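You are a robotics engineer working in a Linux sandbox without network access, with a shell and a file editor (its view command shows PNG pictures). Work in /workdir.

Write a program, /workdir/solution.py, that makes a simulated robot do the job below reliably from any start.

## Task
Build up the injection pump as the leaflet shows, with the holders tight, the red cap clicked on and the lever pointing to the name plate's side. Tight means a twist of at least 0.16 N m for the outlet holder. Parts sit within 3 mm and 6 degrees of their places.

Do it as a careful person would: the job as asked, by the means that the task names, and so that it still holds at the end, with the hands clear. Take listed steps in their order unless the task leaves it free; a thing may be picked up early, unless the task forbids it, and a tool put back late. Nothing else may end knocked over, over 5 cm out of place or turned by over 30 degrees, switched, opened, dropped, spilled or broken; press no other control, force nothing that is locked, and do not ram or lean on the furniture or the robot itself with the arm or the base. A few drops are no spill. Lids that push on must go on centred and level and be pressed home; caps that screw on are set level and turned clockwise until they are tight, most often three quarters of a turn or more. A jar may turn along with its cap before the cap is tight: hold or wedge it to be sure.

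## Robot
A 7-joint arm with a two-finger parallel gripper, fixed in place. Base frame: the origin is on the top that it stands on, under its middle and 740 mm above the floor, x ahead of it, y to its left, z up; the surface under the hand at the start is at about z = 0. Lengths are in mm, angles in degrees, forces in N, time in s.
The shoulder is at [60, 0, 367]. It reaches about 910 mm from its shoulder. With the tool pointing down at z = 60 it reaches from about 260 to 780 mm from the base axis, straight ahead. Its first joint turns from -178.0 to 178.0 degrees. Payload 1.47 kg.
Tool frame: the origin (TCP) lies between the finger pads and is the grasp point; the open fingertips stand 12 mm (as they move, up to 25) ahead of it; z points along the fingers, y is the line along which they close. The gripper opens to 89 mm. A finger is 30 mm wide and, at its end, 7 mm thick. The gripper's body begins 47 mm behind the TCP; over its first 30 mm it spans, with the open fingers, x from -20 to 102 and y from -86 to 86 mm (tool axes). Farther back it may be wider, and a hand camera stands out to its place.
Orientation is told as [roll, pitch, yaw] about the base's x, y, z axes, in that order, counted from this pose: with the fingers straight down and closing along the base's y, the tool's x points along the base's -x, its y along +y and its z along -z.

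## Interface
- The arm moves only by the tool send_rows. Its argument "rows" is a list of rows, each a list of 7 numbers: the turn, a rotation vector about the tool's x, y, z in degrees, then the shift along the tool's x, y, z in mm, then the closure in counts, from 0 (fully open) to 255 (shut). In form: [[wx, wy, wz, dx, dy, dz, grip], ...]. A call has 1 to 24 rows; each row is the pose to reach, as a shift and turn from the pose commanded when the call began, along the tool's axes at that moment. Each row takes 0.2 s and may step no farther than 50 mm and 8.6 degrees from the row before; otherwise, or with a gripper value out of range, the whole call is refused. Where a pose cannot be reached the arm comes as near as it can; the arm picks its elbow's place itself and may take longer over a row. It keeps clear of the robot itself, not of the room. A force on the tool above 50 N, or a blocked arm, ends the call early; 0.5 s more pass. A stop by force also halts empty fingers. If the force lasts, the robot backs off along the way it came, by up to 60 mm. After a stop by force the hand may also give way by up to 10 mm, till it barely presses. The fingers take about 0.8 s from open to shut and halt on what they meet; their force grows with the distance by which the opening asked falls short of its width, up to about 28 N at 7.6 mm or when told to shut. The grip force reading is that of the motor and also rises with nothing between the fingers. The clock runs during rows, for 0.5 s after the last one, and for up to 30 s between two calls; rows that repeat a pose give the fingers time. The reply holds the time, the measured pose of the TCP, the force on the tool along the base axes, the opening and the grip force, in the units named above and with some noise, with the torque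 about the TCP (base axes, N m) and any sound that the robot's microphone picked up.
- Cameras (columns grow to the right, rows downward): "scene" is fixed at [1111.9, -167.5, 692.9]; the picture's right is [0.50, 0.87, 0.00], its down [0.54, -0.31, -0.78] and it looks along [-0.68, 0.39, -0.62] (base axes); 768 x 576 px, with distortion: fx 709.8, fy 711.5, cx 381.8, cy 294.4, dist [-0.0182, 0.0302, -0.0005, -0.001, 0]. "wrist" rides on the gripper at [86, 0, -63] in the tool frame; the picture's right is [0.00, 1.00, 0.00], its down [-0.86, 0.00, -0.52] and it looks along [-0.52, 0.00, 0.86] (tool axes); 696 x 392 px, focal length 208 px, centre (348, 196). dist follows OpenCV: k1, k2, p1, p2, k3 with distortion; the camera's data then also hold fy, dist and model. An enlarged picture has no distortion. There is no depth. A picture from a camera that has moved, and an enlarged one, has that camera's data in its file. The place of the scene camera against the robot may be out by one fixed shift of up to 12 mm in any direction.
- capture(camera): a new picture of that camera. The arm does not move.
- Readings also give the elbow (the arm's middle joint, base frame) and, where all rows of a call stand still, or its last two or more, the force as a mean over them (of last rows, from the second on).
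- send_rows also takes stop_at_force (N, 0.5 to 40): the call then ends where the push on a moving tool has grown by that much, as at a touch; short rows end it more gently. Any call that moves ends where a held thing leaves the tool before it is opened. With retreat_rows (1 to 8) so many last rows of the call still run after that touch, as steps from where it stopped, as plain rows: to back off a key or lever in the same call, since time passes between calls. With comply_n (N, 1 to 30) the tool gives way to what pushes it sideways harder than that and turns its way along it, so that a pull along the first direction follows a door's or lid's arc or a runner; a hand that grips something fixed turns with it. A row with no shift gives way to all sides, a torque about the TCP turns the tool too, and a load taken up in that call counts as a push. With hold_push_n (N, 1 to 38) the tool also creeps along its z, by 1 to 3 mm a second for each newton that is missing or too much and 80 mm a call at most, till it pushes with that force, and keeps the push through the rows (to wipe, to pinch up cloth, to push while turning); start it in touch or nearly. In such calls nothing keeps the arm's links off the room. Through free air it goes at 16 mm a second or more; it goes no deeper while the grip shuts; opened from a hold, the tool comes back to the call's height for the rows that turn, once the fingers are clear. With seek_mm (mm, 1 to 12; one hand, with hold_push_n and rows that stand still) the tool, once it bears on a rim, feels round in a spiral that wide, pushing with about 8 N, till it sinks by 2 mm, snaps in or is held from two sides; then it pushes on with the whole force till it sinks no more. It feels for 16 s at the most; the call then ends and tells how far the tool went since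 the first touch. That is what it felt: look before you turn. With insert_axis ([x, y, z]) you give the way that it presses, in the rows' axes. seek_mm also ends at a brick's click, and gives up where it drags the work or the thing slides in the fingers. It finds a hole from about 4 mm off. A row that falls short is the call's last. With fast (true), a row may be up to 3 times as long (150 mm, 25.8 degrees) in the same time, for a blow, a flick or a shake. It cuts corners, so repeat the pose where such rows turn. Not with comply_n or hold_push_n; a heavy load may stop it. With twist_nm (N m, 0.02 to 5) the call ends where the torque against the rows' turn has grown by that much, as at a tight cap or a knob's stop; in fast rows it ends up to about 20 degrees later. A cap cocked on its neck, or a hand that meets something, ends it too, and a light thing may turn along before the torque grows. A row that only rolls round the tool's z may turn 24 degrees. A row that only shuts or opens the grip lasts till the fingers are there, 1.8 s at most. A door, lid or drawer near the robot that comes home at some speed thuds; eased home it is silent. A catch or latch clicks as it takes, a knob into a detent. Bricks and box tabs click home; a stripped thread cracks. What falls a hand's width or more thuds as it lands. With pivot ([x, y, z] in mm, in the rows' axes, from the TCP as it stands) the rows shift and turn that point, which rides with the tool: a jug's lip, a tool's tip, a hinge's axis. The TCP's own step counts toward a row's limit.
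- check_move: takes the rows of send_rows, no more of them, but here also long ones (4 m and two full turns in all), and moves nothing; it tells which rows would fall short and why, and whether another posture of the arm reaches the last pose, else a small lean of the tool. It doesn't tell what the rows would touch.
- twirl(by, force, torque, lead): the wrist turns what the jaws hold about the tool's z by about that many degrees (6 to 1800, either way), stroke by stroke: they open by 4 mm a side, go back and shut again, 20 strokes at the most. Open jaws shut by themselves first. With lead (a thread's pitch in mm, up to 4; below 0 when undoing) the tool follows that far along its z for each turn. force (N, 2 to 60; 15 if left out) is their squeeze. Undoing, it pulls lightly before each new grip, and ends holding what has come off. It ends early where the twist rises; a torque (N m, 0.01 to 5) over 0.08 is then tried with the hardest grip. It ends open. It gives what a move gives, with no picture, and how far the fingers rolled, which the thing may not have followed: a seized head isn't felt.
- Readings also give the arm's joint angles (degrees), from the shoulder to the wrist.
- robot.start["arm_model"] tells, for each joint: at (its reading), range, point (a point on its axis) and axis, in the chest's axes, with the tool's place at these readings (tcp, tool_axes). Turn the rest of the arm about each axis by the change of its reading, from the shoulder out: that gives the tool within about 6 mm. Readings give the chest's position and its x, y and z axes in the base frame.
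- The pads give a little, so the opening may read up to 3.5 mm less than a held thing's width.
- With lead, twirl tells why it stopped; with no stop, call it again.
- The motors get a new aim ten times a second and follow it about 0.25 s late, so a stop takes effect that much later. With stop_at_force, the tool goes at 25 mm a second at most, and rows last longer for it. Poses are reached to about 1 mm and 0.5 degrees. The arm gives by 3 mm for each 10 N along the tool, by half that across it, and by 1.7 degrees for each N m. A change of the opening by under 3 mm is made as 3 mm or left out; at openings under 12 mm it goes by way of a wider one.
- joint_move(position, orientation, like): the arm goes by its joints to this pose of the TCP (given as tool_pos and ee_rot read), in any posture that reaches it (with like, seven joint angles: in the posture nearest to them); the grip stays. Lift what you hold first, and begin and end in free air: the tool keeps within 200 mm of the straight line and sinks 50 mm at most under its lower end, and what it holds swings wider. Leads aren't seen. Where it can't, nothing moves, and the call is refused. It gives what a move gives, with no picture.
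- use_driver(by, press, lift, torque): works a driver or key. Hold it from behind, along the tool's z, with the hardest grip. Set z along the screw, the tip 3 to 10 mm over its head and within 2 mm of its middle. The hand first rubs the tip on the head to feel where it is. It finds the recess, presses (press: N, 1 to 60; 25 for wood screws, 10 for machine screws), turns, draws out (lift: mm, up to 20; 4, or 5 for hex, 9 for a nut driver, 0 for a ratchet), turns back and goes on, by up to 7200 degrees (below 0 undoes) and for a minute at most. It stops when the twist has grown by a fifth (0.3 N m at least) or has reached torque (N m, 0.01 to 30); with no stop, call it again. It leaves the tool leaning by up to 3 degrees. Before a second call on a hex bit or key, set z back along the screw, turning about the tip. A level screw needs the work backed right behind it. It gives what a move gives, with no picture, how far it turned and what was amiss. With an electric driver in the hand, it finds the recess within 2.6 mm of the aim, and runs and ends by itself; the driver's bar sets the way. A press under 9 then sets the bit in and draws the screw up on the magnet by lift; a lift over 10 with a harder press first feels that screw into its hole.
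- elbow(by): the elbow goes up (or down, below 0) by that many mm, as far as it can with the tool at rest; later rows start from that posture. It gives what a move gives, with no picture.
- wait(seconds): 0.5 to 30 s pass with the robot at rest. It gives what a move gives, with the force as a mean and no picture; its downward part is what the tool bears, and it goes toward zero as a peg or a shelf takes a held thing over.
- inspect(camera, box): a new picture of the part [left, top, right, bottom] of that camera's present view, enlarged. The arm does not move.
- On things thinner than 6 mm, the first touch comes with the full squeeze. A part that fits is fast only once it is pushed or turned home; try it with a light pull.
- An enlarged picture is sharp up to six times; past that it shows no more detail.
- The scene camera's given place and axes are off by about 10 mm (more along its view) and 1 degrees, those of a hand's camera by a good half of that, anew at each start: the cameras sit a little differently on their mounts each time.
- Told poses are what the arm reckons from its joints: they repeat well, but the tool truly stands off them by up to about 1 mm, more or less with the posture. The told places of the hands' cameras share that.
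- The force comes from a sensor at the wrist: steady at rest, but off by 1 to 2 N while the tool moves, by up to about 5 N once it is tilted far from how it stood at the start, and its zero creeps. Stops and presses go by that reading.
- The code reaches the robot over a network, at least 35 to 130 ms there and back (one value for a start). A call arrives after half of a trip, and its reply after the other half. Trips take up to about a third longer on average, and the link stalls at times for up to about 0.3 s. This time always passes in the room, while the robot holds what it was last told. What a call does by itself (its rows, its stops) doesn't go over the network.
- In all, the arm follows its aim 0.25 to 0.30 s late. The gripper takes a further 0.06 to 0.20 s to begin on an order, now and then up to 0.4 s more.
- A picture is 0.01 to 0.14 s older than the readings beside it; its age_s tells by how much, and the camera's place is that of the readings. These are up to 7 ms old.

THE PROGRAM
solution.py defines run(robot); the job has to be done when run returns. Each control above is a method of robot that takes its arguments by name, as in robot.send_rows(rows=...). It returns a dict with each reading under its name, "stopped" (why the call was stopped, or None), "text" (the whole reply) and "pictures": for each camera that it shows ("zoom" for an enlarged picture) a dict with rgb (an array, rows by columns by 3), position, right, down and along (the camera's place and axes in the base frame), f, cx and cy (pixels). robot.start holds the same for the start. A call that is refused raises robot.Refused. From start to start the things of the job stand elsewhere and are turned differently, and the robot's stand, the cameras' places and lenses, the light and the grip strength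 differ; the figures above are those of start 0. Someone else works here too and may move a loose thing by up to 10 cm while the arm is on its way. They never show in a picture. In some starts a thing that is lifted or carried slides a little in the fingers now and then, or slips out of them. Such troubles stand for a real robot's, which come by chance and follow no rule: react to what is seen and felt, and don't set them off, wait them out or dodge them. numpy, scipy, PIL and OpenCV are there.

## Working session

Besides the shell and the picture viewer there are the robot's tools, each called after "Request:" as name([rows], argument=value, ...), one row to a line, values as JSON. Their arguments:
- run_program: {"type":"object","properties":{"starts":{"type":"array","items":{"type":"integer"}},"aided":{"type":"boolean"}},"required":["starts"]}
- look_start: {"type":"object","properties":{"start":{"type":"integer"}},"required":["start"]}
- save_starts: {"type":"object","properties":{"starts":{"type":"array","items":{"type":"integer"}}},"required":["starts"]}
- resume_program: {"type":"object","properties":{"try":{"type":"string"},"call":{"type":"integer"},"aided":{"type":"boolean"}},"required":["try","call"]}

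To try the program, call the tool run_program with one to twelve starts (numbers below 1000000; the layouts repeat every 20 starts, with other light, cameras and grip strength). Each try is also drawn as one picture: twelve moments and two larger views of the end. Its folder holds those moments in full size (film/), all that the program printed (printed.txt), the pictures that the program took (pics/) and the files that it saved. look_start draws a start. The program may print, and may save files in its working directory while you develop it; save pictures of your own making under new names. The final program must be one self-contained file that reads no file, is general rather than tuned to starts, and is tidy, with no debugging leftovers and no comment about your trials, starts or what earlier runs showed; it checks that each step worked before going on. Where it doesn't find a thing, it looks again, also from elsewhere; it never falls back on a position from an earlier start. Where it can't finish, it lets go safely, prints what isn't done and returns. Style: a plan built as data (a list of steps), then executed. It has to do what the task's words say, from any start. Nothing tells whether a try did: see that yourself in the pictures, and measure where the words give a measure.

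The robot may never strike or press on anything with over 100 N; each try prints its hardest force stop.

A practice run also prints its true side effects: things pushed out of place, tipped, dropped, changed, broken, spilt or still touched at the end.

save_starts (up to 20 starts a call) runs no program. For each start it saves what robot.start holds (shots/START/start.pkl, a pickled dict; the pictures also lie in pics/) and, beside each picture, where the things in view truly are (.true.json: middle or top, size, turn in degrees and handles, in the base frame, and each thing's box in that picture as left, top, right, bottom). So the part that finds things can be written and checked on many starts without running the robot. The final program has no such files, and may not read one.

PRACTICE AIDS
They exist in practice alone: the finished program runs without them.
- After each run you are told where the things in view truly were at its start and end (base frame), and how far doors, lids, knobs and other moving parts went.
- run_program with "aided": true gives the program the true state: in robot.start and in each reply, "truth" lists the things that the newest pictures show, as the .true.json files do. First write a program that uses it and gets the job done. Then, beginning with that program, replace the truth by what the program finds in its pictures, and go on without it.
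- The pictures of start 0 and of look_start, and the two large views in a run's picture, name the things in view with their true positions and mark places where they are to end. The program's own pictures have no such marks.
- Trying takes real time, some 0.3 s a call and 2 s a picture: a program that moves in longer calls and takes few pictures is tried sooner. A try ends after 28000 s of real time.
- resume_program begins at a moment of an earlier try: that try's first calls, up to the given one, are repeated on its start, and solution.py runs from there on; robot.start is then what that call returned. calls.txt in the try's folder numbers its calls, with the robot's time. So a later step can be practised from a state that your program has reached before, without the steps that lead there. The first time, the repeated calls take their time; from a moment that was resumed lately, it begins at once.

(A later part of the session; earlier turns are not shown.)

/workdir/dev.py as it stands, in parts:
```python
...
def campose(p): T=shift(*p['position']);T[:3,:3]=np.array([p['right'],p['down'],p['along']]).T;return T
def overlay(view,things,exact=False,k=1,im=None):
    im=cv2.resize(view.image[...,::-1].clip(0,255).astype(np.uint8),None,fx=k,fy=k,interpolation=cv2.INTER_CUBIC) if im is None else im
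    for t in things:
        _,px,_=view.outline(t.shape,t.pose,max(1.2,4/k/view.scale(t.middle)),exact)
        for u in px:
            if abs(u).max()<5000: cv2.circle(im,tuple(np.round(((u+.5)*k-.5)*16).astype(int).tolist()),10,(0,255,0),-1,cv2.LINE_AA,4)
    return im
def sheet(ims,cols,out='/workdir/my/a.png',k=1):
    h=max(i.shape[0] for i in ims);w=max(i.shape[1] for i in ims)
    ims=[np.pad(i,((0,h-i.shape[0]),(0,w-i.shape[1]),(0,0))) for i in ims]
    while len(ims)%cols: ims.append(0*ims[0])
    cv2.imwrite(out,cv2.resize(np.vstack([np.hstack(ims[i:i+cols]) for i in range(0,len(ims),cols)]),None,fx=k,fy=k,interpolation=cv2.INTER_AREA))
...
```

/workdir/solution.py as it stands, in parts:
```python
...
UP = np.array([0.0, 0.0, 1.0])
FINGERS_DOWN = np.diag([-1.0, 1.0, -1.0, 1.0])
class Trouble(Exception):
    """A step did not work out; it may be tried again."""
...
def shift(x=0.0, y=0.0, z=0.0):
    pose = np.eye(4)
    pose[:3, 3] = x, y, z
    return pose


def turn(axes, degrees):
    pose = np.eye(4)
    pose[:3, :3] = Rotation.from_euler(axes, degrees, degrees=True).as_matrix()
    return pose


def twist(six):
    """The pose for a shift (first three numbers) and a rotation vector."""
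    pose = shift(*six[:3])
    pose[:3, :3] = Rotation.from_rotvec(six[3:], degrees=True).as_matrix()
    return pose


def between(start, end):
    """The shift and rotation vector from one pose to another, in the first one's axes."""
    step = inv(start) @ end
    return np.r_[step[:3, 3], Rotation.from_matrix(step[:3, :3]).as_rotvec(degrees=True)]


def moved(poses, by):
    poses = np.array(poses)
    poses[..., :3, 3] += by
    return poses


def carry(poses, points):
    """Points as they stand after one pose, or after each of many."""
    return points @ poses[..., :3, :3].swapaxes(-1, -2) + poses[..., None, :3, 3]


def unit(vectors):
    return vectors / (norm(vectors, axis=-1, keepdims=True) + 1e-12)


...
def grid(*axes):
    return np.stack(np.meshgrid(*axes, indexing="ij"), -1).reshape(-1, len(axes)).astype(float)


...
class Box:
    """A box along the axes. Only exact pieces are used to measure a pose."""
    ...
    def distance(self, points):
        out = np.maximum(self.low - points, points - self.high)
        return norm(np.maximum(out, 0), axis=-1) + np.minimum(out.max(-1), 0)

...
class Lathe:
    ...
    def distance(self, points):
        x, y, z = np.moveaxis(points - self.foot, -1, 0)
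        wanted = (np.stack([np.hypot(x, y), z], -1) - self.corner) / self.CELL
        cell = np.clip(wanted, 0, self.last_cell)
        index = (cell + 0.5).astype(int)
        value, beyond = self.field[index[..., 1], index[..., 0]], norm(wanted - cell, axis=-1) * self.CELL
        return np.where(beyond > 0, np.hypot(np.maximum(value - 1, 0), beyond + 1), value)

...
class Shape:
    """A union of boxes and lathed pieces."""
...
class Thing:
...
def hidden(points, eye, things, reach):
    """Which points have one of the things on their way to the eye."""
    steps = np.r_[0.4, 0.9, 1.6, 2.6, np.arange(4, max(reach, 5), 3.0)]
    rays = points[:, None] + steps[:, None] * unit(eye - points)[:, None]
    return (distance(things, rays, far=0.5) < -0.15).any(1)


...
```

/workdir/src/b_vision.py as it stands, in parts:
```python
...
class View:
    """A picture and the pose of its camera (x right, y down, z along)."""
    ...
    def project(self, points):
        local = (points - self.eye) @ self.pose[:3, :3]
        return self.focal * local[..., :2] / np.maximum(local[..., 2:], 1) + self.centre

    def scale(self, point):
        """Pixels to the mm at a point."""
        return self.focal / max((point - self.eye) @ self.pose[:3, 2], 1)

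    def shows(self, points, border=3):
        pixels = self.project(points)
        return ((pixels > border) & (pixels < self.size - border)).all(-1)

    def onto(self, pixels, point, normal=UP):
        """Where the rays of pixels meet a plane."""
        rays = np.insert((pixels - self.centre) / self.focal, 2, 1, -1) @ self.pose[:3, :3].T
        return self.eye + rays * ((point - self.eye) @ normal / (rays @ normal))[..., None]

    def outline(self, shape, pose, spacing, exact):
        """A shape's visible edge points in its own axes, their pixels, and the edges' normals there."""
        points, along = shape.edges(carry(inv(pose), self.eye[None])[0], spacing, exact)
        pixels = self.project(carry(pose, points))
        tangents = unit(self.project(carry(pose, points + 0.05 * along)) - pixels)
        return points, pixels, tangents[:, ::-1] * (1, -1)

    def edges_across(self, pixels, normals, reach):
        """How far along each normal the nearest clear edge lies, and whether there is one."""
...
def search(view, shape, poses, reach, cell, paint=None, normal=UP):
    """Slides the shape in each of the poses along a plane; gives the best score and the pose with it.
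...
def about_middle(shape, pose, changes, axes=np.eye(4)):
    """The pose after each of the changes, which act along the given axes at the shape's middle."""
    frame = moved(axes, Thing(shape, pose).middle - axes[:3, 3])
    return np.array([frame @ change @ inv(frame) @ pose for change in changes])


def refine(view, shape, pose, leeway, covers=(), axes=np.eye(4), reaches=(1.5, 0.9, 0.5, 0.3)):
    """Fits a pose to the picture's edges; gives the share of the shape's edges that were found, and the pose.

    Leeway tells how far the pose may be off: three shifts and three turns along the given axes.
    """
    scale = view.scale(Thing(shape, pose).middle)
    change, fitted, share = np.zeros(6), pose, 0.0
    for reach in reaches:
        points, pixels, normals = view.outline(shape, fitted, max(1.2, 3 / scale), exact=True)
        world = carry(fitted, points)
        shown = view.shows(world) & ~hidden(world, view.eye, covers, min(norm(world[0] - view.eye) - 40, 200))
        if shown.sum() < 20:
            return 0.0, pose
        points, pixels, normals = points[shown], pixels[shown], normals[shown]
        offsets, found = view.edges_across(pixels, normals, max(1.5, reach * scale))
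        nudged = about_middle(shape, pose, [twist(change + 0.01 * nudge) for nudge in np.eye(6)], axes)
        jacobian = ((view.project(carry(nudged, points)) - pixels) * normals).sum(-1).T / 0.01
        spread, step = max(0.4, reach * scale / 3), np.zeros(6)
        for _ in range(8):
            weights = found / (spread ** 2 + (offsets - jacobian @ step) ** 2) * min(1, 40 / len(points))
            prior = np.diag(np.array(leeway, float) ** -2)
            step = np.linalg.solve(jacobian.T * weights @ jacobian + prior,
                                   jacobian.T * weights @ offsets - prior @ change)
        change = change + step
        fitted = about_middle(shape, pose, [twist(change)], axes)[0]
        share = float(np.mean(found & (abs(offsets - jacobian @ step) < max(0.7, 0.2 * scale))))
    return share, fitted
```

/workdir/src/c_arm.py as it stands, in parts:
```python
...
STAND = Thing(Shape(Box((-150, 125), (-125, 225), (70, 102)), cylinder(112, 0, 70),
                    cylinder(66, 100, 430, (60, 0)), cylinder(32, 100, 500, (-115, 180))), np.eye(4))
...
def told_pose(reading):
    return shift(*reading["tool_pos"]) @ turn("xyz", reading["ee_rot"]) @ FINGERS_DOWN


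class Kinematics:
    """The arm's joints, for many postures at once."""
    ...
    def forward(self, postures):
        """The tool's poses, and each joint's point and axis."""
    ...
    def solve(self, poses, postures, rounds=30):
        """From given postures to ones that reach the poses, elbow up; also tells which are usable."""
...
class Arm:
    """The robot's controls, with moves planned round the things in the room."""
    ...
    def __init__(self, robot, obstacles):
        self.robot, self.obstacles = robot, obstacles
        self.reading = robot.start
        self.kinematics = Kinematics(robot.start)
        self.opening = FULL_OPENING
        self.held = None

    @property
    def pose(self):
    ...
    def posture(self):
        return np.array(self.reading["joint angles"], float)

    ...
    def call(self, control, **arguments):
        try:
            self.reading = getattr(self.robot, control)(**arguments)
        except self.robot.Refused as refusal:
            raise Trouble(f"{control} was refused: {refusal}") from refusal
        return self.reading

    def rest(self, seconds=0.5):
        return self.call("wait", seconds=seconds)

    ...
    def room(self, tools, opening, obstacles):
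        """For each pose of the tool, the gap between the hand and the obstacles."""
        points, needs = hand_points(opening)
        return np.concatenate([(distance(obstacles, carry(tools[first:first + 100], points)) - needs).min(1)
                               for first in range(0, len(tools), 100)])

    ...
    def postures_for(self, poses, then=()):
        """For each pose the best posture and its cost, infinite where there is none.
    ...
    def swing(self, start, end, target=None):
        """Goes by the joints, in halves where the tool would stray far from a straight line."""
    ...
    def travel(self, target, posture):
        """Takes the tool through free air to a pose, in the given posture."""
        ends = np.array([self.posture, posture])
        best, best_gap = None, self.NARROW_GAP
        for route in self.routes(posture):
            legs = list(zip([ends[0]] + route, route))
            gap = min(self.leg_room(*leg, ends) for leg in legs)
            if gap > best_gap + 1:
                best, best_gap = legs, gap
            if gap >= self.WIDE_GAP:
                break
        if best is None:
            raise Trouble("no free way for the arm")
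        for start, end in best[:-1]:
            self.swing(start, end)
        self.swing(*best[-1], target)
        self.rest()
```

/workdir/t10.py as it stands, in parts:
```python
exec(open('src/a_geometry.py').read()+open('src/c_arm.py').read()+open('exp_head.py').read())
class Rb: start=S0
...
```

```bash
cd /workdir/src && cat > e_camera.py <<'E'
# ------------------------------------------------------- the wrist camera

def camera_pose(picture):
    pose = shift(*picture["position"])
    pose[:3, :3] = np.transpose([picture["right"], picture["down"], picture["along"]])
    return pose


class Camera:
    """Takes the wrist camera to where it sees a place well, and takes enlarged pictures."""
    AIM = 14.0  # from the tool's axis to the middle of the view that the fingers leave free

    def __init__(self, arm):
        self.arm = arm
        self.whole = View(arm.reading["pictures"]["wrist"], camera_pose(arm.reading["pictures"]["wrist"]))
        self.mount = inv(arm.pose) @ self.whole.pose

    def picture(self, point, radius):
        """An enlarged picture of what lies within a radius of the point."""
        self.arm.rest()
        whole, pose = self.whole, self.arm.pose @ self.mount
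        ball = point + radius * unit(grid(*[(-1, 0, 1)] * 3))
        pixels = np.clip(whole.project(carry(whole.pose @ inv(pose), ball)), 0, whole.size)
        half = np.clip((np.ptp(pixels, axis=0) / whole.size).max(), 1 / 6, 1) * whole.size / 2
        centre = np.clip((pixels.min(0) + pixels.max(0)) / 2, half, whole.size - half)
        box = np.r_[centre - half, centre + half].tolist()
        return View(self.arm.robot.inspect(camera="wrist", box=box)["pictures"]["zoom"], pose)

    def viewpoints(self, point, away, slant):
        """Poses of the tool from which the camera sees the point at this slant and distance."""
        back = shift(z=away) @ turn("y", self.AIM) @ FINGERS_DOWN @ shift(*-self.mount[:3, 3])
        return np.array([shift(*point) @ turn("ZYZ", (bearing, slant, spin)) @ back
                         for bearing in (range(0, 360, 45) if slant else [0]) for spin in range(0, 360, 45)])

    def look(self, point, radius, away, covers=(), unlike=(), slants=(0, 17, 34, 48)):
        """Goes where nothing covers the point, if need be far from the views in unlike, and takes a picture."""
        for slant in slants:
            tools = self.viewpoints(point, away, slant)
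            tools = tools[self.arm.room(tools, self.arm.width, self.arm.obstacles()) > 20]
            around = point + 12 * grid((-1, 1), (-1, 1), [0])
            tools = tools[[not hidden(around, eye, covers, 0.8 * away).any() for eye in (tools @ self.mount)[:, :3, 3]]]
            if not len(tools):
                continue
            postures, costs = self.arm.postures_for(tools)
            costs -= [6 * min((norm(between(view.pose, tool @ self.mount)[3:]) for view in unlike), default=0)
                      for tool in tools]
            for best in np.argsort(costs)[:3]:
                if np.isfinite(costs[best]) and self.arm.travel(tools[best], postures[best]):
                    return self.picture(point, radius)
        raise Trouble("no place to look from")

    def calibrate(self, sights):
        """From several views of the pump, each with the pose fitted in it, the true mount; gives the pump's pose."""
        marks = np.array([(-112, 0, 66), (-58, 0, 106), (58, 0, 106), (128, 20, 81), (128, -22, 85)], float)
        tools = np.array([view.pose @ inv(self.mount) for view, _ in sights])
        seen = np.array([inv(view.pose) @ pump for view, pump in sights])
        first = sights[0][1]
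        level = shift(*first[:2, 3]) @ turn("z", np.degrees(np.arctan2(first[1, 0], first[0, 0])))
        leeway = np.r_[10, 10, 15, 1, 1, 1, 50, 50, 0.7, 0.1, 0.1, 10]

        def misfit(change):
            errors = carry(tools @ self.mount @ twist(change[:6]) @ seen, marks) - carry(level @ twist(change[6:]), marks)
            return np.r_[errors.ravel(), change / leeway]

        fit = least_squares(misfit, np.zeros(12), loss="soft_l1")
        if np.median(abs(fit.fun[:-12])) > 0.6:
            raise Trouble("the views of the pump do not agree")
        self.mount = self.mount @ twist(fit.x[:6])
        return level @ twist(fit.x[6:])


def green_spots(scene):
    """Places where the scene camera sees green standing out, the likeliest first."""
    ticks = np.arange(-800, 801, 4.0)
    places = grid(ticks, ticks, [55]).reshape(len(ticks), -1, 3)
    plan = cv2.remap(scene.image, scene.project(places).astype(np.float32), None, cv2.INTER_LINEAR)
    red, green, blue = np.moveaxis(np.log((plan + 8) / (cv2.medianBlur(plan.astype(np.uint8), 75) + 8.0)), -1, 0)
    off_axis = norm(places - scene.onto(scene.centre, places[0, 0]), axis=-1)
    weight = np.clip((np.minimum(green - red, green - blue) - 0.04) / 0.1, 0, 1) * (green < 0) * scene.shows(places)
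    weight *= np.exp(-(off_axis / 600) ** 2) * (abs(norm(places, axis=-1) - 500) < 300)
    for _ in range(3):
        spot = places[np.unravel_index(cv2.GaussianBlur(weight, (0, 0), 15).argmax(), weight.shape)]
        for _ in range(3):
            near = norm(places - spot, axis=-1) < 170
            spot = np.average(places[near], 0, weight[near] + 1e-9)
        weight[near] = 0
        yield spot


E
cat > g_bench.py <<'E'
# --------------------------------------------- what is where on the bench

UNKNOWN_ROOM = Thing(Shape(Box((-1200, 1200), (-1200, 1200), (0, 270))), np.eye(4))
SURVEY_SPOTS = grid([-170, 15, 200, 385], [-270, -80, 110], [20])[[0, 1, 2, 5, 4, 3, 6, 7, 8, 11, 10, 9]]


def spun(shape, pose, degrees):
    return about_middle(shape, pose, [turn("z", value) for value in degrees])


class Bench:
    """Finds the things on the bench and keeps track of them."""

    def __init__(self, robot):
        self.arm = Arm(robot, self.obstacles)
        self.camera = Camera(self.arm)
        self.scenery = [UNKNOWN_ROOM]
        self.pump = None

    def obstacles(self):
        return [STAND, *self.scenery]

    def fit_pump(self, view, pose, reach):
        _, pose = search(view, PUMP, spun(PUMP, pose, np.arange(-4, 4.1, 1)), reach, 1.6)
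        _, pose = refine(view, PUMP, pose, (8, 8, 15, 0.3, 0.3, 2), reaches=(4, 3, 2, 1.5))
        _, pose = search(view, PUMP, [pose], 3, 0.5)
        return refine(view, PUMP, pose, (3, 3, 8, 1, 1, 1))

    def find_pump(self):
        """Finds the pump, and from several views of it also how the wrist camera sits on its mount."""
        picture = self.arm.robot.capture(camera="scene")["pictures"]["scene"]
        for spot in green_spots(View(picture, camera_pose(picture))):
            view = self.camera.look(spot, 260, 340)
            pose = shift(*spot[:2])
            for spins, reach in ((range(0, 360, 5), 110), (range(-9, 10, 3), 30), (range(-4, 5, 2), 12)):
                score, pose = search(view, PUMP, spun(PUMP, pose, spins), reach, 3.0)
            print("rough", spot, score, pose[:2, 3])
            if score > 0.3:
                break
        else:
            raise Trouble("the pump is nowhere to be seen")
        sights, views = [], []
        for slant in (0, 0, 30, 30, 30, 0, 15, 15):
            middle = carry(pose, np.array([[8.0, 0, 85]]))[0]
            views.append(self.camera.look(middle, 135, 300 + 2 * slant, unlike=views, slants=(slant, 15)))
            share, seen = self.fit_pump(views[-1], pose, 25)
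            print("sight", share, between(pose, seen))
            if share > 0.45:
                sights.append((views[-1], seen))
            if len(sights) == 5:
                self.pump = Thing(PUMP, self.camera.calibrate(sights))
                return
        raise Trouble("the pump could not be measured")

    def survey(self):
        for spot in carry(self.pump.pose, SURVEY_SPOTS):
            self.camera.look(spot, 135, 400, [STAND])
E
cd /workdir; python3 - <<'E'
s=open('src/c_arm.py').read()
s=s.replace('''        if best is None:
            raise Trouble("no free way for the arm")
''','''        if best is None:
            return False
''').replace('''        self.swing(*best[-1], target)
        self.rest()
''','''        self.swing(*best[-1], target)
        return True
''').replace('"""Takes the tool through free air to a pose, in the given posture."""','"""Takes the tool through free air to a pose, in the given posture; tells whether there was a way."""')
open('src/c_arm.py','w').write(s)
E
cat > rec.py <<'E'

import pickle as _pk, time as _tm
class Recorder:
    def __init__(s,robot):
        s.r=robot; s.start=robot.start; s.Refused=robot.Refused; s.f=open('record.pkl','wb'); s.n=0; s.put('start',{},robot.start)
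    def put(s,name,k,r):
        if isinstance(r,dict):
            r=dict(r); r['pictures']={c:dict(p,rgb=cv2.imencode('.png',p['rgb'])[1]) for c,p in (r.get('pictures') or {}).items()}
        _pk.dump((name,k,r),s.f); s.f.flush()
    def __getattr__(s,name):
        def f(**k):
            s.n+=1
            try: r=getattr(s.r,name)(**k)
            except s.Refused as e: s.put(name,k,str(e)); raise
            s.put(name,k,r); return r
        return f
np.set_printoptions(precision=2,suppress=True,linewidth=170)
E
cat > exp.py <<'E'
def run(robot):
    t=_tm.time();b=Bench(Recorder(robot));m=b.camera.mount.copy();b.find_pump();print(between(m,b.camera.mount),b.pump.pose[:3,3]);b.survey()
    b.camera.look(carry(b.pump.pose,np.array([[20.,200,120]]))[0],400,400);print(_tm.time()-t)
E
cat src/[a-y]_*.py rec.py exp.py > solution.py
```

```text
(no output)
```

Request:
run_program(starts=[20,23])

```text
start 20: the program ran to its end; ended at 83 s after 68 calls; force stops 0; side effects: none; picture: runs/013_start20/film.png
truly, at the start (base frame, mm): pumping element middle [610.0, 71.0, 26.0], turned 35.0 degrees; delivery valve middle [590.0, 325.0, 53.0], turned 0.0 degrees; delivery spring middle [590.0, 275.0, 57.0], turned 0.0 degrees; pumping element middle [754.0, 206.0, 26.0], turned 20.0 degrees; delivery valve middle [640.0, 325.0, 53.0], turned 0.0 degrees; delivery spring middle [640.0, 275.0, 57.0], turned 0.0 degrees; pumping element middle [441.0, 223.0, 26.0], turned -107.0 degrees; delivery valve middle [690.0, 325.0, 53.0], turned 0.0 degrees; delivery spring middle [690.0, 275.0, 57.0], turned 0.0 degrees; dipstick middle [751.0, 393.0, 8.0], turned -147.0 degrees; speed lever middle [194.0, 123.0, 8.0], turned 140.0 degrees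; outlet holder middle [407.0, 44.0, 17.0], turned 89.0 degrees; outlet holder middle [311.0, 201.0, 17.0], turned 50.0 degrees; outlet holder middle [518.0, 408.0, 17.0], turned 94.0 degrees; breather cap middle [443.0, 427.0, 10.0], turned -33.0 degrees
truly, at the end (base frame, mm): pumping element middle [610.0, 71.0, 26.0], turned 35.0 degrees; delivery valve middle [590.0, 325.0, 53.0], turned 0.0 degrees; delivery spring middle [590.0, 275.0, 57.0], turned 0.0 degrees; pumping element middle [754.0, 206.0, 26.0], turned 20.0 degrees; delivery valve middle [640.0, 325.0, 53.0], turned 0.0 degrees; delivery spring middle [640.0, 275.0, 57.0], turned 0.0 degrees; pumping element middle [441.0, 223.0, 26.0], turned -107.0 degrees; delivery valve middle [690.0, 325.0, 53.0], turned 0.0 degrees; delivery spring middle [690.0, 275.0, 57.0], turned 0.0 degrees; dipstick middle [751.0, 393.0, 8.0], turned -147.0 degrees; speed lever middle [194.0, 123.0, 8.0], turned 140.0 degrees; outlet holder middle [407.0, 44.0, 17.0], turned 89.0 degrees; outlet holder middle [311.0, 201.0, 17.0], turned 50.0 degrees; outlet holder middle [518.0, 408.0, 17.0], turned 94.0 degrees; breather cap middle [443.0, 427.0, 10.0], turned -33.0 degrees; leaflet middle [357.0, 597.0, 133.0], turned 3.0 degrees
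rough [336.66 312.33  55.  ] 0.5917430520057678 [342.75 323.9 ]
sight 0.5276461295418642 [ 0.47 -2.41  8.03  0.22 -0.55  0.  ]
sight 0.5102040816326531 [-3.23  5.61  7.43 -0.17 -0.23  0.18]
sight 0.5973645680819912 [-9.26 -0.45  7.63 -0.11 -0.13 -0.14]
sight 0.37293233082706767 [-1.31  2.25  1.76 -0.15  1.13  0.27]
sight 0.5544412607449857 [ 4.75 -2.24  7.35  0.07 -0.3   0.05]
sight 0.4 [-2.61  5.98  5.65  0.29  1.06 -0.23]
sight 0.5462962962962963 [-6.64  3.92  7.85 -0.11 -0.13 -0.03]
[ 0.52 -0.61 10.08  0.01  0.14  0.26] [340.78 325.48  -0.43]
87.24505734443665

start 23: the program crashed; ended at 42 s after 31 calls; force stops 0; side effects: none; picture: runs/013_start23/film.png
truly, at the start (base frame, mm): pumping element middle [239.0, -363.0, 10.0], turned -89.0 degrees; delivery valve middle [330.0, -615.0, 53.0], turned -90.0 degrees; delivery spring middle [280.0, -615.0, 57.0], turned -90.0 degrees; pumping element middle [433.0, -745.0, 26.0], turned -93.0 degrees; delivery valve middle [331.0, -665.0, 53.0], turned -90.0 degrees; delivery spring middle [281.0, -665.0, 57.0], turned -90.0 degrees; pumping element middle [395.0, -533.0, 26.0], turned 38.0 degrees; delivery valve middle [331.0, -715.0, 53.0], turned -90.0 degrees; delivery spring middle [281.0, -715.0, 57.0], turned -90.0 degrees; dipstick middle [273.0, -551.0, 8.0], turned -89.0 degrees; speed lever middle [150.0, -351.0, 8.0], turned 80.0 degrees; outlet holder middle [153.0, -452.0, 17.0], turned -73.0 degrees; outlet holder middle [49.0, -253.0, 17.0], turned 177.0 degrees; outlet holder middle [57.0, -574.0, 17.0], turned -90.0 degrees; breather cap middle [221.0, -223.0, 10.0], turned 177.0 degrees
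truly, at the end (base frame, mm): pumping element middle [239.0, -363.0, 10.0], turned -89.0 degrees; delivery valve middle [330.0, -615.0, 53.0], turned -90.0 degrees; delivery spring middle [280.0, -615.0, 57.0], turned -90.0 degrees; pumping element middle [433.0, -745.0, 26.0], turned -93.0 degrees; delivery valve middle [331.0, -665.0, 53.0], turned -90.0 degrees; delivery spring middle [281.0, -665.0, 57.0], turned -90.0 degrees; pumping element middle [395.0, -533.0, 26.0], turned 38.0 degrees; delivery valve middle [331.0, -715.0, 53.0], turned -90.0 degrees; delivery spring middle [281.0, -715.0, 57.0], turned -90.0 degrees; dipstick middle [273.0, -551.0, 8.0], turned -89.0 degrees; speed lever middle [150.0, -351.0, 8.0], turned 80.0 degrees; outlet holder middle [153.0, -452.0, 17.0], turned -73.0 degrees; outlet holder middle [49.0, -253.0, 17.0], turned 177.0 degrees; outlet holder middle [57.0, -574.0, 17.0], turned -90.0 degrees; breather cap middle [221.0, -223.0, 10.0], turned 177.0 degrees; pump nut middle [300.0, -55.0, 90.0], turned -90.0 degrees
-0.03  0.04]
sight 0.5388272583201268 [ 4.21 -7.69  8.06  0.15 -0.43 -0.03]
sight 0.5870206489675516 [ 2.16 -5.16  8.62  0.36 -0.16  0.17]
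sight 0.38622754491017963 [-2.86 -8.24  1.51 -0.36  1.29  0.47]
sight 0.36773255813953487 [ 3.74 -6.72 -0.05 -0.82 -0.97  0.8 ]
sight 0.359349593495935 [ 0.61 -9.33  2.56 -0.3   0.44 -1.06]
sight 0.5241809672386896 [ 5.14 -6.27  7.67  0.17 -0.37  0.01]
sight 0.5151515151515151 [-0.69 -5.29  6.87 -0.28 -0.16 -0.02]
[ 0.43 -5.14  6.3   0.11 -0.05 -0.5 ] [ 325.27 -340.05   -0.37]
Traceback (most recent call last):
  File "solution.py", line 486, in call
    self.reading = getattr(self.robot, control)(**arguments)
                   ~~~~~~~~~~~~~~~~~~~~~~~~~~~~^^^^^^^^^^^^^
  File "solution.py", line 793, in f
    try: r=getattr(s.r,name)(**k)
           ~~~~~~~~~~~~~~~~~^^^^^
Refused: it found no way there; nothing moved

The above exception was the direct cause of the following exception:

Traceback (most recent call last):
  File "solution.py", line 799, in run
    t=_tm.time();b=Bench(Recorder(robot));m=b.camera.mount.copy();b.find_pump();print(between(m,b.camera.mount),b.pump.pose[:3,3]);b.survey()
                                                                                                                                   ~~~~~~~~^^
  File "solution.py", line 780, in survey
    self.camera.look(spot, 135, 400, [STAND])
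    ~~~~~~~~~~~~~~~~^^^^^^^^^^^^^^^^^^^^^^^^^
  File "solution.py", line 682, in look
    if np.isfinite(costs[best]) and self.arm.travel(tools[best], postures[best]):
                                    ~~~~~~~~~~~~~~~^^^^^^^^^^^^^^^^^^^^^^^^^^^^^
  File "solution.py", line 615, in travel
    self.swing(*best[-1], target)
    ~~~~~~~~~~^^^^^^^^^^^^^^^^^^^
  File "solution.py", line 596, in swing
    reply = self.call("joint_move", position=target[:3, 3].tolist(), orientation=angles.tolist(), like=end.tolist())
  File "solution.py", line 488, in call
    raise Trouble(f"{control} was refused: {refusal}") from refusal
<run_path>.Trouble: joint_move was refused: it found no way there; nothing moved
```

```bash
cd /workdir; cat >> dev.py <<'E'
def record(run):
    f=open(glob.glob('/workdir/runs/%s*/record.pkl'%run)[0],'rb');out=[]
    while True:
        try: out.append(pickle.load(f))
        except EOFError: break
    for n,k,r in out:
        if isinstance(r,dict):
            for p in r['pictures'].values(): p['png']=p.pop('rgb')
    return out
def unpack(r): return dict(r,pictures={c:dict(p,rgb=cv2.imdecode(p['png'],1)) for c,p in r['pictures'].items()})
class End(BaseException): pass
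class Replay:
    class Refused(Exception): pass
    def __init__(s,run,stop=10**9): s.rec=record(run); s.start=unpack(s.rec[0][2]); s.n=0; s.stop=stop
    def __getattr__(s,name):
        def f(**k):
            s.n+=1
            if s.n>=min(len(s.rec),s.stop): raise End()
            n,_,r=s.rec[s.n]
            if n!=name: raise End('diverged at %d: %s for %s'%(s.n,name,n))
            if isinstance(r,str): raise s.Refused(r)
            return unpack(r)
        return f
def pictures(run,mount=None):
    rec=record(run);s=rec[0][2];mount=inv(told_pose(s))@campose(s['pictures']['wrist']) if mount is None else mount;last=s;out=[]
    for i,(n,k,r) in enumerate(rec):
        if isinstance(r,dict) and 'tool_pos' in r: last=r
        if n=='inspect': v=View(unpack(r)['pictures']['zoom'],told_pose(last)@mount);v.call=i;v.tool=told_pose(last);v.width=last['grip_width'];out.append(v)
    return out
E
cat > t15.py <<'E'
from dev import *
rec=record('013_start23');last=rec[0][2];k=Kinematics(last)
for n,a,r in rec:
    if n=='joint_move':
        q0=np.array(last['joint angles']);q1=np.array(a['like']);T=k.forward(np.linspace(q0,q1,9))[0]
        print(q0.round(),'->',q1.round(),(np.array(r['joint angles'])-q1).round() if isinstance(r,dict) else (r,T[:,:3,3].round().tolist()),round(r['time']-last['time'],1) if isinstance(r,dict) else '')
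    if isinstance(r,dict) and 'tool_pos' in r: last=r
V=pictures('013_start23');ims=[]
P=shift(325.27,-340.05,7)@turn('z',-90)
for v in V[1:7]:
    s,Q=Bench.fit_pump(None,v,P,25);print(s,between(P,Q),v.scale(P[:3,3]));ims.append(overlay(v,[Thing(PUMP,Q)],k=1.3))
sheet(ims,2)
E
python3 t15.py
```

```text
[-103.   10.   -3.   94.    0.   76.   74.] -> [-47.  12.   1. 103. -11.  75. 138.] [-2. -0.  2.  0. -0. -0.  0.] 2.5
[-49.  12.   3. 104. -11.  74. 138.] -> [-51.  -4.  -0. 124.   1.  59. 128.] [-1. -0.  1. -0.  0.  0. -0.] 2.6
[-52.  -4.   1. 124.   1.  60. 128.] -> [-52.  -5.   0. 125.   0.  60.  38.] [ 5. -0. -5.  0. -0. -0.  0.] 3.3
[-48.  -5.  -4. 125.  -0.  60.  38.] -> [-52.  -5.  -0. 125.  -1.  61. -52.] [ 9. -0. -9.  0. -1. -0.  1.] 2.5
[-43.  -6.  -9. 125.  -2.  60. -51.] -> [ -38.  -26.   -0.  140.  -15.   57. -121.] [-1. -0.  1.  0.  1. -0. -1.] 2.8
[ -39.  -26.    1.  140.  -14.   57. -121.] -> [-72. -10.  -5. 126.  23.  68.   6.] [ 4.  0. -3. -0. -1. -0.  1.] 3.9
[-68. -10.  -8. 126.  22.  68.   7.] -> [-69.   1.  -0. 111.  15.  76.  61.] [ 3.  0. -3.  0. -0. -0.  0.] 2.5
[-66.   1.  -3. 111.  15.  76.  61.] -> [-52.  -6.   0. 126.  -0.  61.  -7.] [-2.  0.  2.  0.  0. -0. -0.] 2.7
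[-54.  -6.   2. 126.   0.  61.  -7.] -> [-52.  -6.   0. 121.  -1.  65. -96.] [ 4. -0. -3.  0. -1. -0.  0.] 3.2
[-48.  -6.  -3. 121.  -2.  65. -96.] -> [-39.  -4.  -2. 121. -11.  67. -14.] [-6.  0.  6. -0.  1. -0. -0.] 3.0
[-45.  -4.   4. 121. -11.  67. -15.] -> [-30.  -3.   0. 121. -21.  69.  67.] [-11.  -0.  11.   0.   1.  -0.  -1.] 2.4
[-41.  -3.  11. 121. -20.  68.  66.] -> [-54. -56.   0. 155. -11.  89. 127.] ('it found no way there; nothing moved', [[395.0, -277.0, 325.0], [353.0, -276.0, 341.0], [312.0, -270.0, 354.0], [272.0, -260.0, 362.0], [235.0, -247.0, 366.0], [202.0, -231.0, 367.0], [172.0, -213.0, 363.0], [146.0, -192.0, 355.0], [125.0, -171.0, 345.0]]) 
0.5428571428571428 [-0.27  2.06 -0.44  0.21 -0.06  0.  ] 1.0116754590925354
0.5388272583201268 [ 1.23 -1.45  1.07  0.15 -0.42 -0.03] 0.9919710680800825
0.5899705014749262 [-0.85  1.08  1.65  0.37 -0.15  0.17] 1.1179537909678856
0.5237388724035609 [-0.62 -4.1   0.54 -0.16  0.09  0.21] 1.0963526602536364
0.5304964539007092 [ 0.04 -1.27  1.42 -0.04  0.14  0.17] 1.1271625681226722
0.49053627760252366 [-0.5  -2.04  0.96 -0.36 -0.12 -0.02] 0.9951171746067274
```

View /workdir/my/a.png

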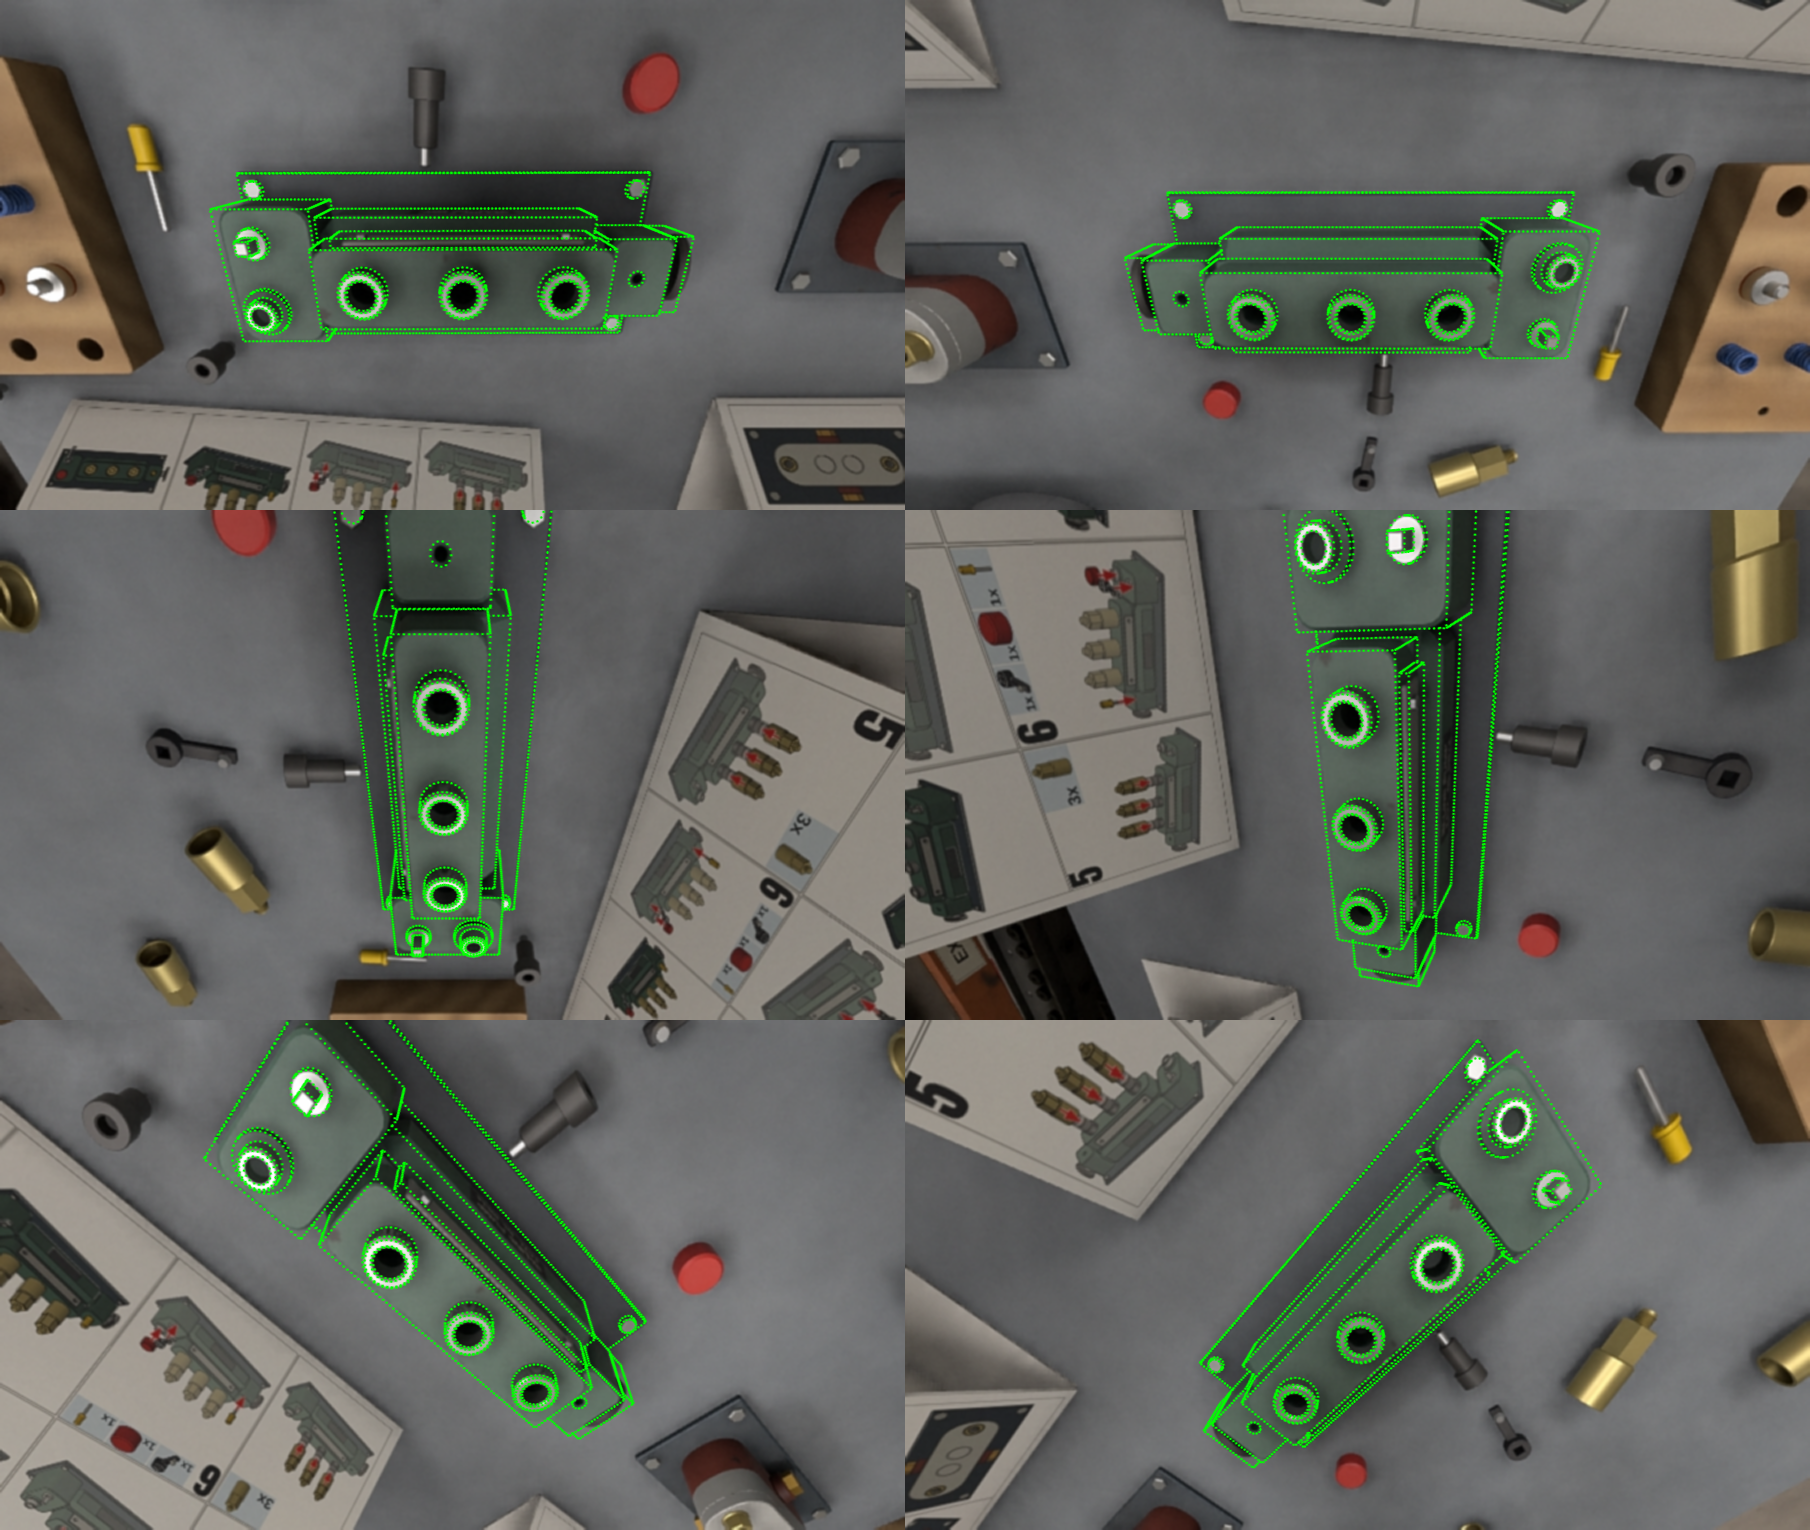

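```bash
cd /workdir; python3 - <<'E'
s=open('src/b_vision.py').read()
s=s[:s.index("def refine(")]+'''def refine(views, shape, pose, leeway, covers=(), axes=np.eye(4), reaches=(1.5, 0.9, 0.5, 0.3)):
    """Fits a pose to the pictures' edges; gives the share of the shape's edges that were found, and the pose.

    Leeway tells how far the pose may be off: three shifts and three turns along the given axes.
    """
    prior = np.diag(np.array(leeway, float) ** -2)
    change, fitted, share = np.zeros(6), pose, 0.0
    for reach in reaches:
        nudged = about_middle(shape, pose, [twist(change + 0.01 * nudge) for nudge in np.eye(6)], axes)
        rows = []
        for view in views:
            scale = view.scale(Thing(shape, pose).middle)
            points, pixels, normals = view.outline(shape, fitted, max(1.2, 3 / scale), exact=True)
            shown = np.flatnonzero(view.shows(carry(fitted, points)))
            depth = min(view.focal / scale - 40, 200)
            shown = shown[~hidden(carry(fitted, points[shown]), view.eye, covers, depth)]
            if len(shown):
                points, pixels, normals = points[shown], pixels[shown], normals[shown]
                offsets, found = view.edges_across(pixels, normals, max(1.5, reach * scale))
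                slopes = ((view.project(carry(nudged, points)) - pixels) * normals).sum(-1).T / 0.01
                rows.append(np.c_[np.c_[slopes, offsets] / max(0.4, reach * scale / 3), found])
        if sum(map(len, rows)) < 20:
            return 0.0, pose
        rows = np.vstack(rows)
        slopes, offsets, found, step = rows[:, :6], rows[:, 6], rows[:, 7], np.zeros(6)
        for _ in range(8):
            weighted = slopes.T * found / (1 + (offsets - slopes @ step) ** 2) * min(1, 40 / len(rows))
            step = np.linalg.solve(weighted @ slopes + prior, weighted @ offsets - prior @ change)
        change = change + step
        fitted = about_middle(shape, pose, [twist(change)], axes)[0]
        share = float(np.mean(found * (abs(offsets - slopes @ step) < 2)))
    return share, fitted


'''
open('src/b_vision.py','w').write(s)
s=open('src/c_arm.py').read()
s=s.replace('''        for start, end in best[:-1]:
            self.swing(start, end)
        self.swing(*best[-1], target)
        return True
''','''        try:
            for start, end in best[:-1]:
                self.swing(start, end)
            self.swing(*best[-1], target)
        except self.robot.Refused:
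            return False
        return True
''')
s=s.replace('''        try:
            self.reading = getattr(self.robot, control)(**arguments)
        except self.robot.Refused as refusal:
            raise Trouble(f"{control} was refused: {refusal}") from refusal
        return self.reading

    def rest(self, seconds=0.5):
        return self.call("wait", seconds=seconds)
''','''        self.reading = getattr(self.robot, control)(**arguments)
        self.at_rest = control == "wait"
        return self.reading

    def rest(self):
        if not self.at_rest:
            self.call("wait", seconds=0.5)
''').replace("        self.held = None\n","        self.held = None\n        self.at_rest = True\n")
open('src/c_arm.py','w').write(s)
s=open('src/e_camera.py').read()
s=s.replace("        self.mount = inv(arm.pose) @ self.whole.pose\n","        self.mount = self.told_mount = inv(arm.pose) @ self.whole.pose\n")
s=s.replace('''    def look(self, point, radius, away, covers=(), unlike=(), slants=(0, 17, 34, 48)):
        """Goes where nothing covers the point, if need be far from the views in unlike, and takes a picture."""''','''    def face(self, point, away, covers=(), unlike=(), slants=(0, 17, 34, 48)):
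        """Goes where nothing covers the point, with the tool turned far from its poses in unlike."""''')
s=s.replace('''            costs -= [6 * min((norm(between(view.pose, tool @ self.mount)[3:]) for view in unlike), default=0)
                      for tool in tools]
''','''            costs -= [6 * min((norm(between(other, tool)[3:]) for other in unlike), default=0) for tool in tools]
''').replace("                    return self.picture(point, radius)\n","                    return\n")
a=s.index("    def calibrate(");b=s.index("def green_spots")
s=s[:a]+'''    def calibrate(self, sights):
        """Finds the true mount from pairs of the tool's pose and the pump's pose before the camera.

        Gives the pump's pose and how well the sights agree on it.
        """
        marks = np.array([(*DIPSTICK_HOLE, 66), (*PORTS[0], 106), (*PORTS[2], 106), (*NECK, 81), (*SHAFT, 85)], float)
        tools, seen = (np.array(column) for column in zip(*sights))
        first = tools[0] @ self.mount @ seen[0]
        level = shift(*first[:2, 3]) @ turn("z", np.degrees(np.arctan2(first[1, 0], first[0, 0])))
        leeway = np.r_[10, 10, 15, 1, 1, 1, 50, 50, 0.7, 0.1, 0.1, 10]

        def misfit(change):
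            errors = carry(tools @ self.told_mount @ twist(change[:6]) @ seen - level @ twist(change[6:]), marks)
            return np.r_[errors.ravel(), change / leeway]

        fit = least_squares(misfit, np.zeros(12), loss="soft_l1")
        self.mount = self.told_mount @ twist(fit.x[:6])
        return level @ twist(fit.x[6:]), np.sqrt(np.mean(fit.fun[:-12] ** 2))


'''+s[b:]
open('src/e_camera.py','w').write(s)
s=open('src/g_bench.py').read()
s=s[:s.index("    def fit_pump")]+'''    def spot_pump(self):
        """The pump's rough pose."""
        picture = self.arm.robot.capture(camera="scene")["pictures"]["scene"]
        for spot in green_spots(View(picture, camera_pose(picture))):
            self.camera.face(spot, 340)
            view, pose = self.camera.picture(spot, 260), shift(*spot[:2])
            for spins, reach in ((range(0, 360, 5), 110), (range(-9, 10, 3), 30), (range(-4, 5, 2), 12)):
                score, pose = search(view, PUMP, spun(PUMP, pose, spins), reach, 3.0)
            print("rough", spot, score, pose[:2, 3])
            if score > 0.35:
                return pose
        raise Trouble("the pump is nowhere to be seen")

    def sight_pump(self, pose):
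        """The pump's pose as it appears from here, and the share of its edges that were found."""
        view = self.camera.picture(Thing(PUMP, pose).middle, 170)
        poses = [moved(turned, rise * UP) for turned in spun(PUMP, pose, (-2, -1, 0, 1, 2)) for rise in (-12, -6, 0, 6, 12)]
        _, pose = search(view, PUMP, poses, 20, 1.6)
        _, pose = refine([view], PUMP, pose, (5, 5, 5, 0.4, 0.4, 1), reaches=(2.5, 2, 1.5))
        places = carry(pose, np.array([(-85, 0, 88), (29, 0, 102), (128, 0, 78)], float))
        return refine([self.camera.picture(place, 44) for place in places], PUMP, pose, (3, 3, 5, 1, 1, 1))

    def find_pump(self):
        """Finds the pump, and from several views of it also how the wrist camera sits on its mount."""
        pose, sights, tried = self.spot_pump(), [], []
        for slant in (0, 0, 30, 30, 30, 0, 15, 15):
            self.camera.face(carry(pose, np.array([(8.0, 0, 85)]))[0], 300 + 2 * slant, unlike=tried, slants=(slant, 15))
            tried.append(self.arm.pose)
            share, seen = self.sight_pump(pose)
            print("sight", share, between(pose, seen))
            if share > 0.45:
                sights.append((self.arm.pose, inv(self.arm.pose @ self.camera.mount) @ seen))
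                pose, disagreement = self.camera.calibrate(sights)
                if len(sights) >= 5 and disagreement < 0.6:
                    print("disagreement", disagreement)
                    self.pump = Thing(PUMP, pose)
                    return
        raise Trouble("the pump could not be measured")

    def survey(self):
        for spot in carry(self.pump.pose, SURVEY_SPOTS):
            self.camera.face(spot, 420, [STAND])
            self.camera.picture(spot, 135)
'''
open('src/g_bench.py','w').write(s)
E
cat > exp.py <<'E'
def run(robot):
    t=_tm.time();b=Bench(Recorder(robot));m=b.camera.mount.copy();b.find_pump();print(between(m,b.camera.mount),b.pump.pose[:3,3]);_pk.dump((b.camera.mount,b.pump.pose),open('calib.pkl','wb'));b.survey()
    p=carry(b.pump.pose,np.array([[20.,200,120]]))[0];b.camera.face(p,400);b.camera.picture(p,400);print(_tm.time()-t)
E
cat src/[a-y]_*.py rec.py exp.py > solution.py
```

```text
(no output)
```

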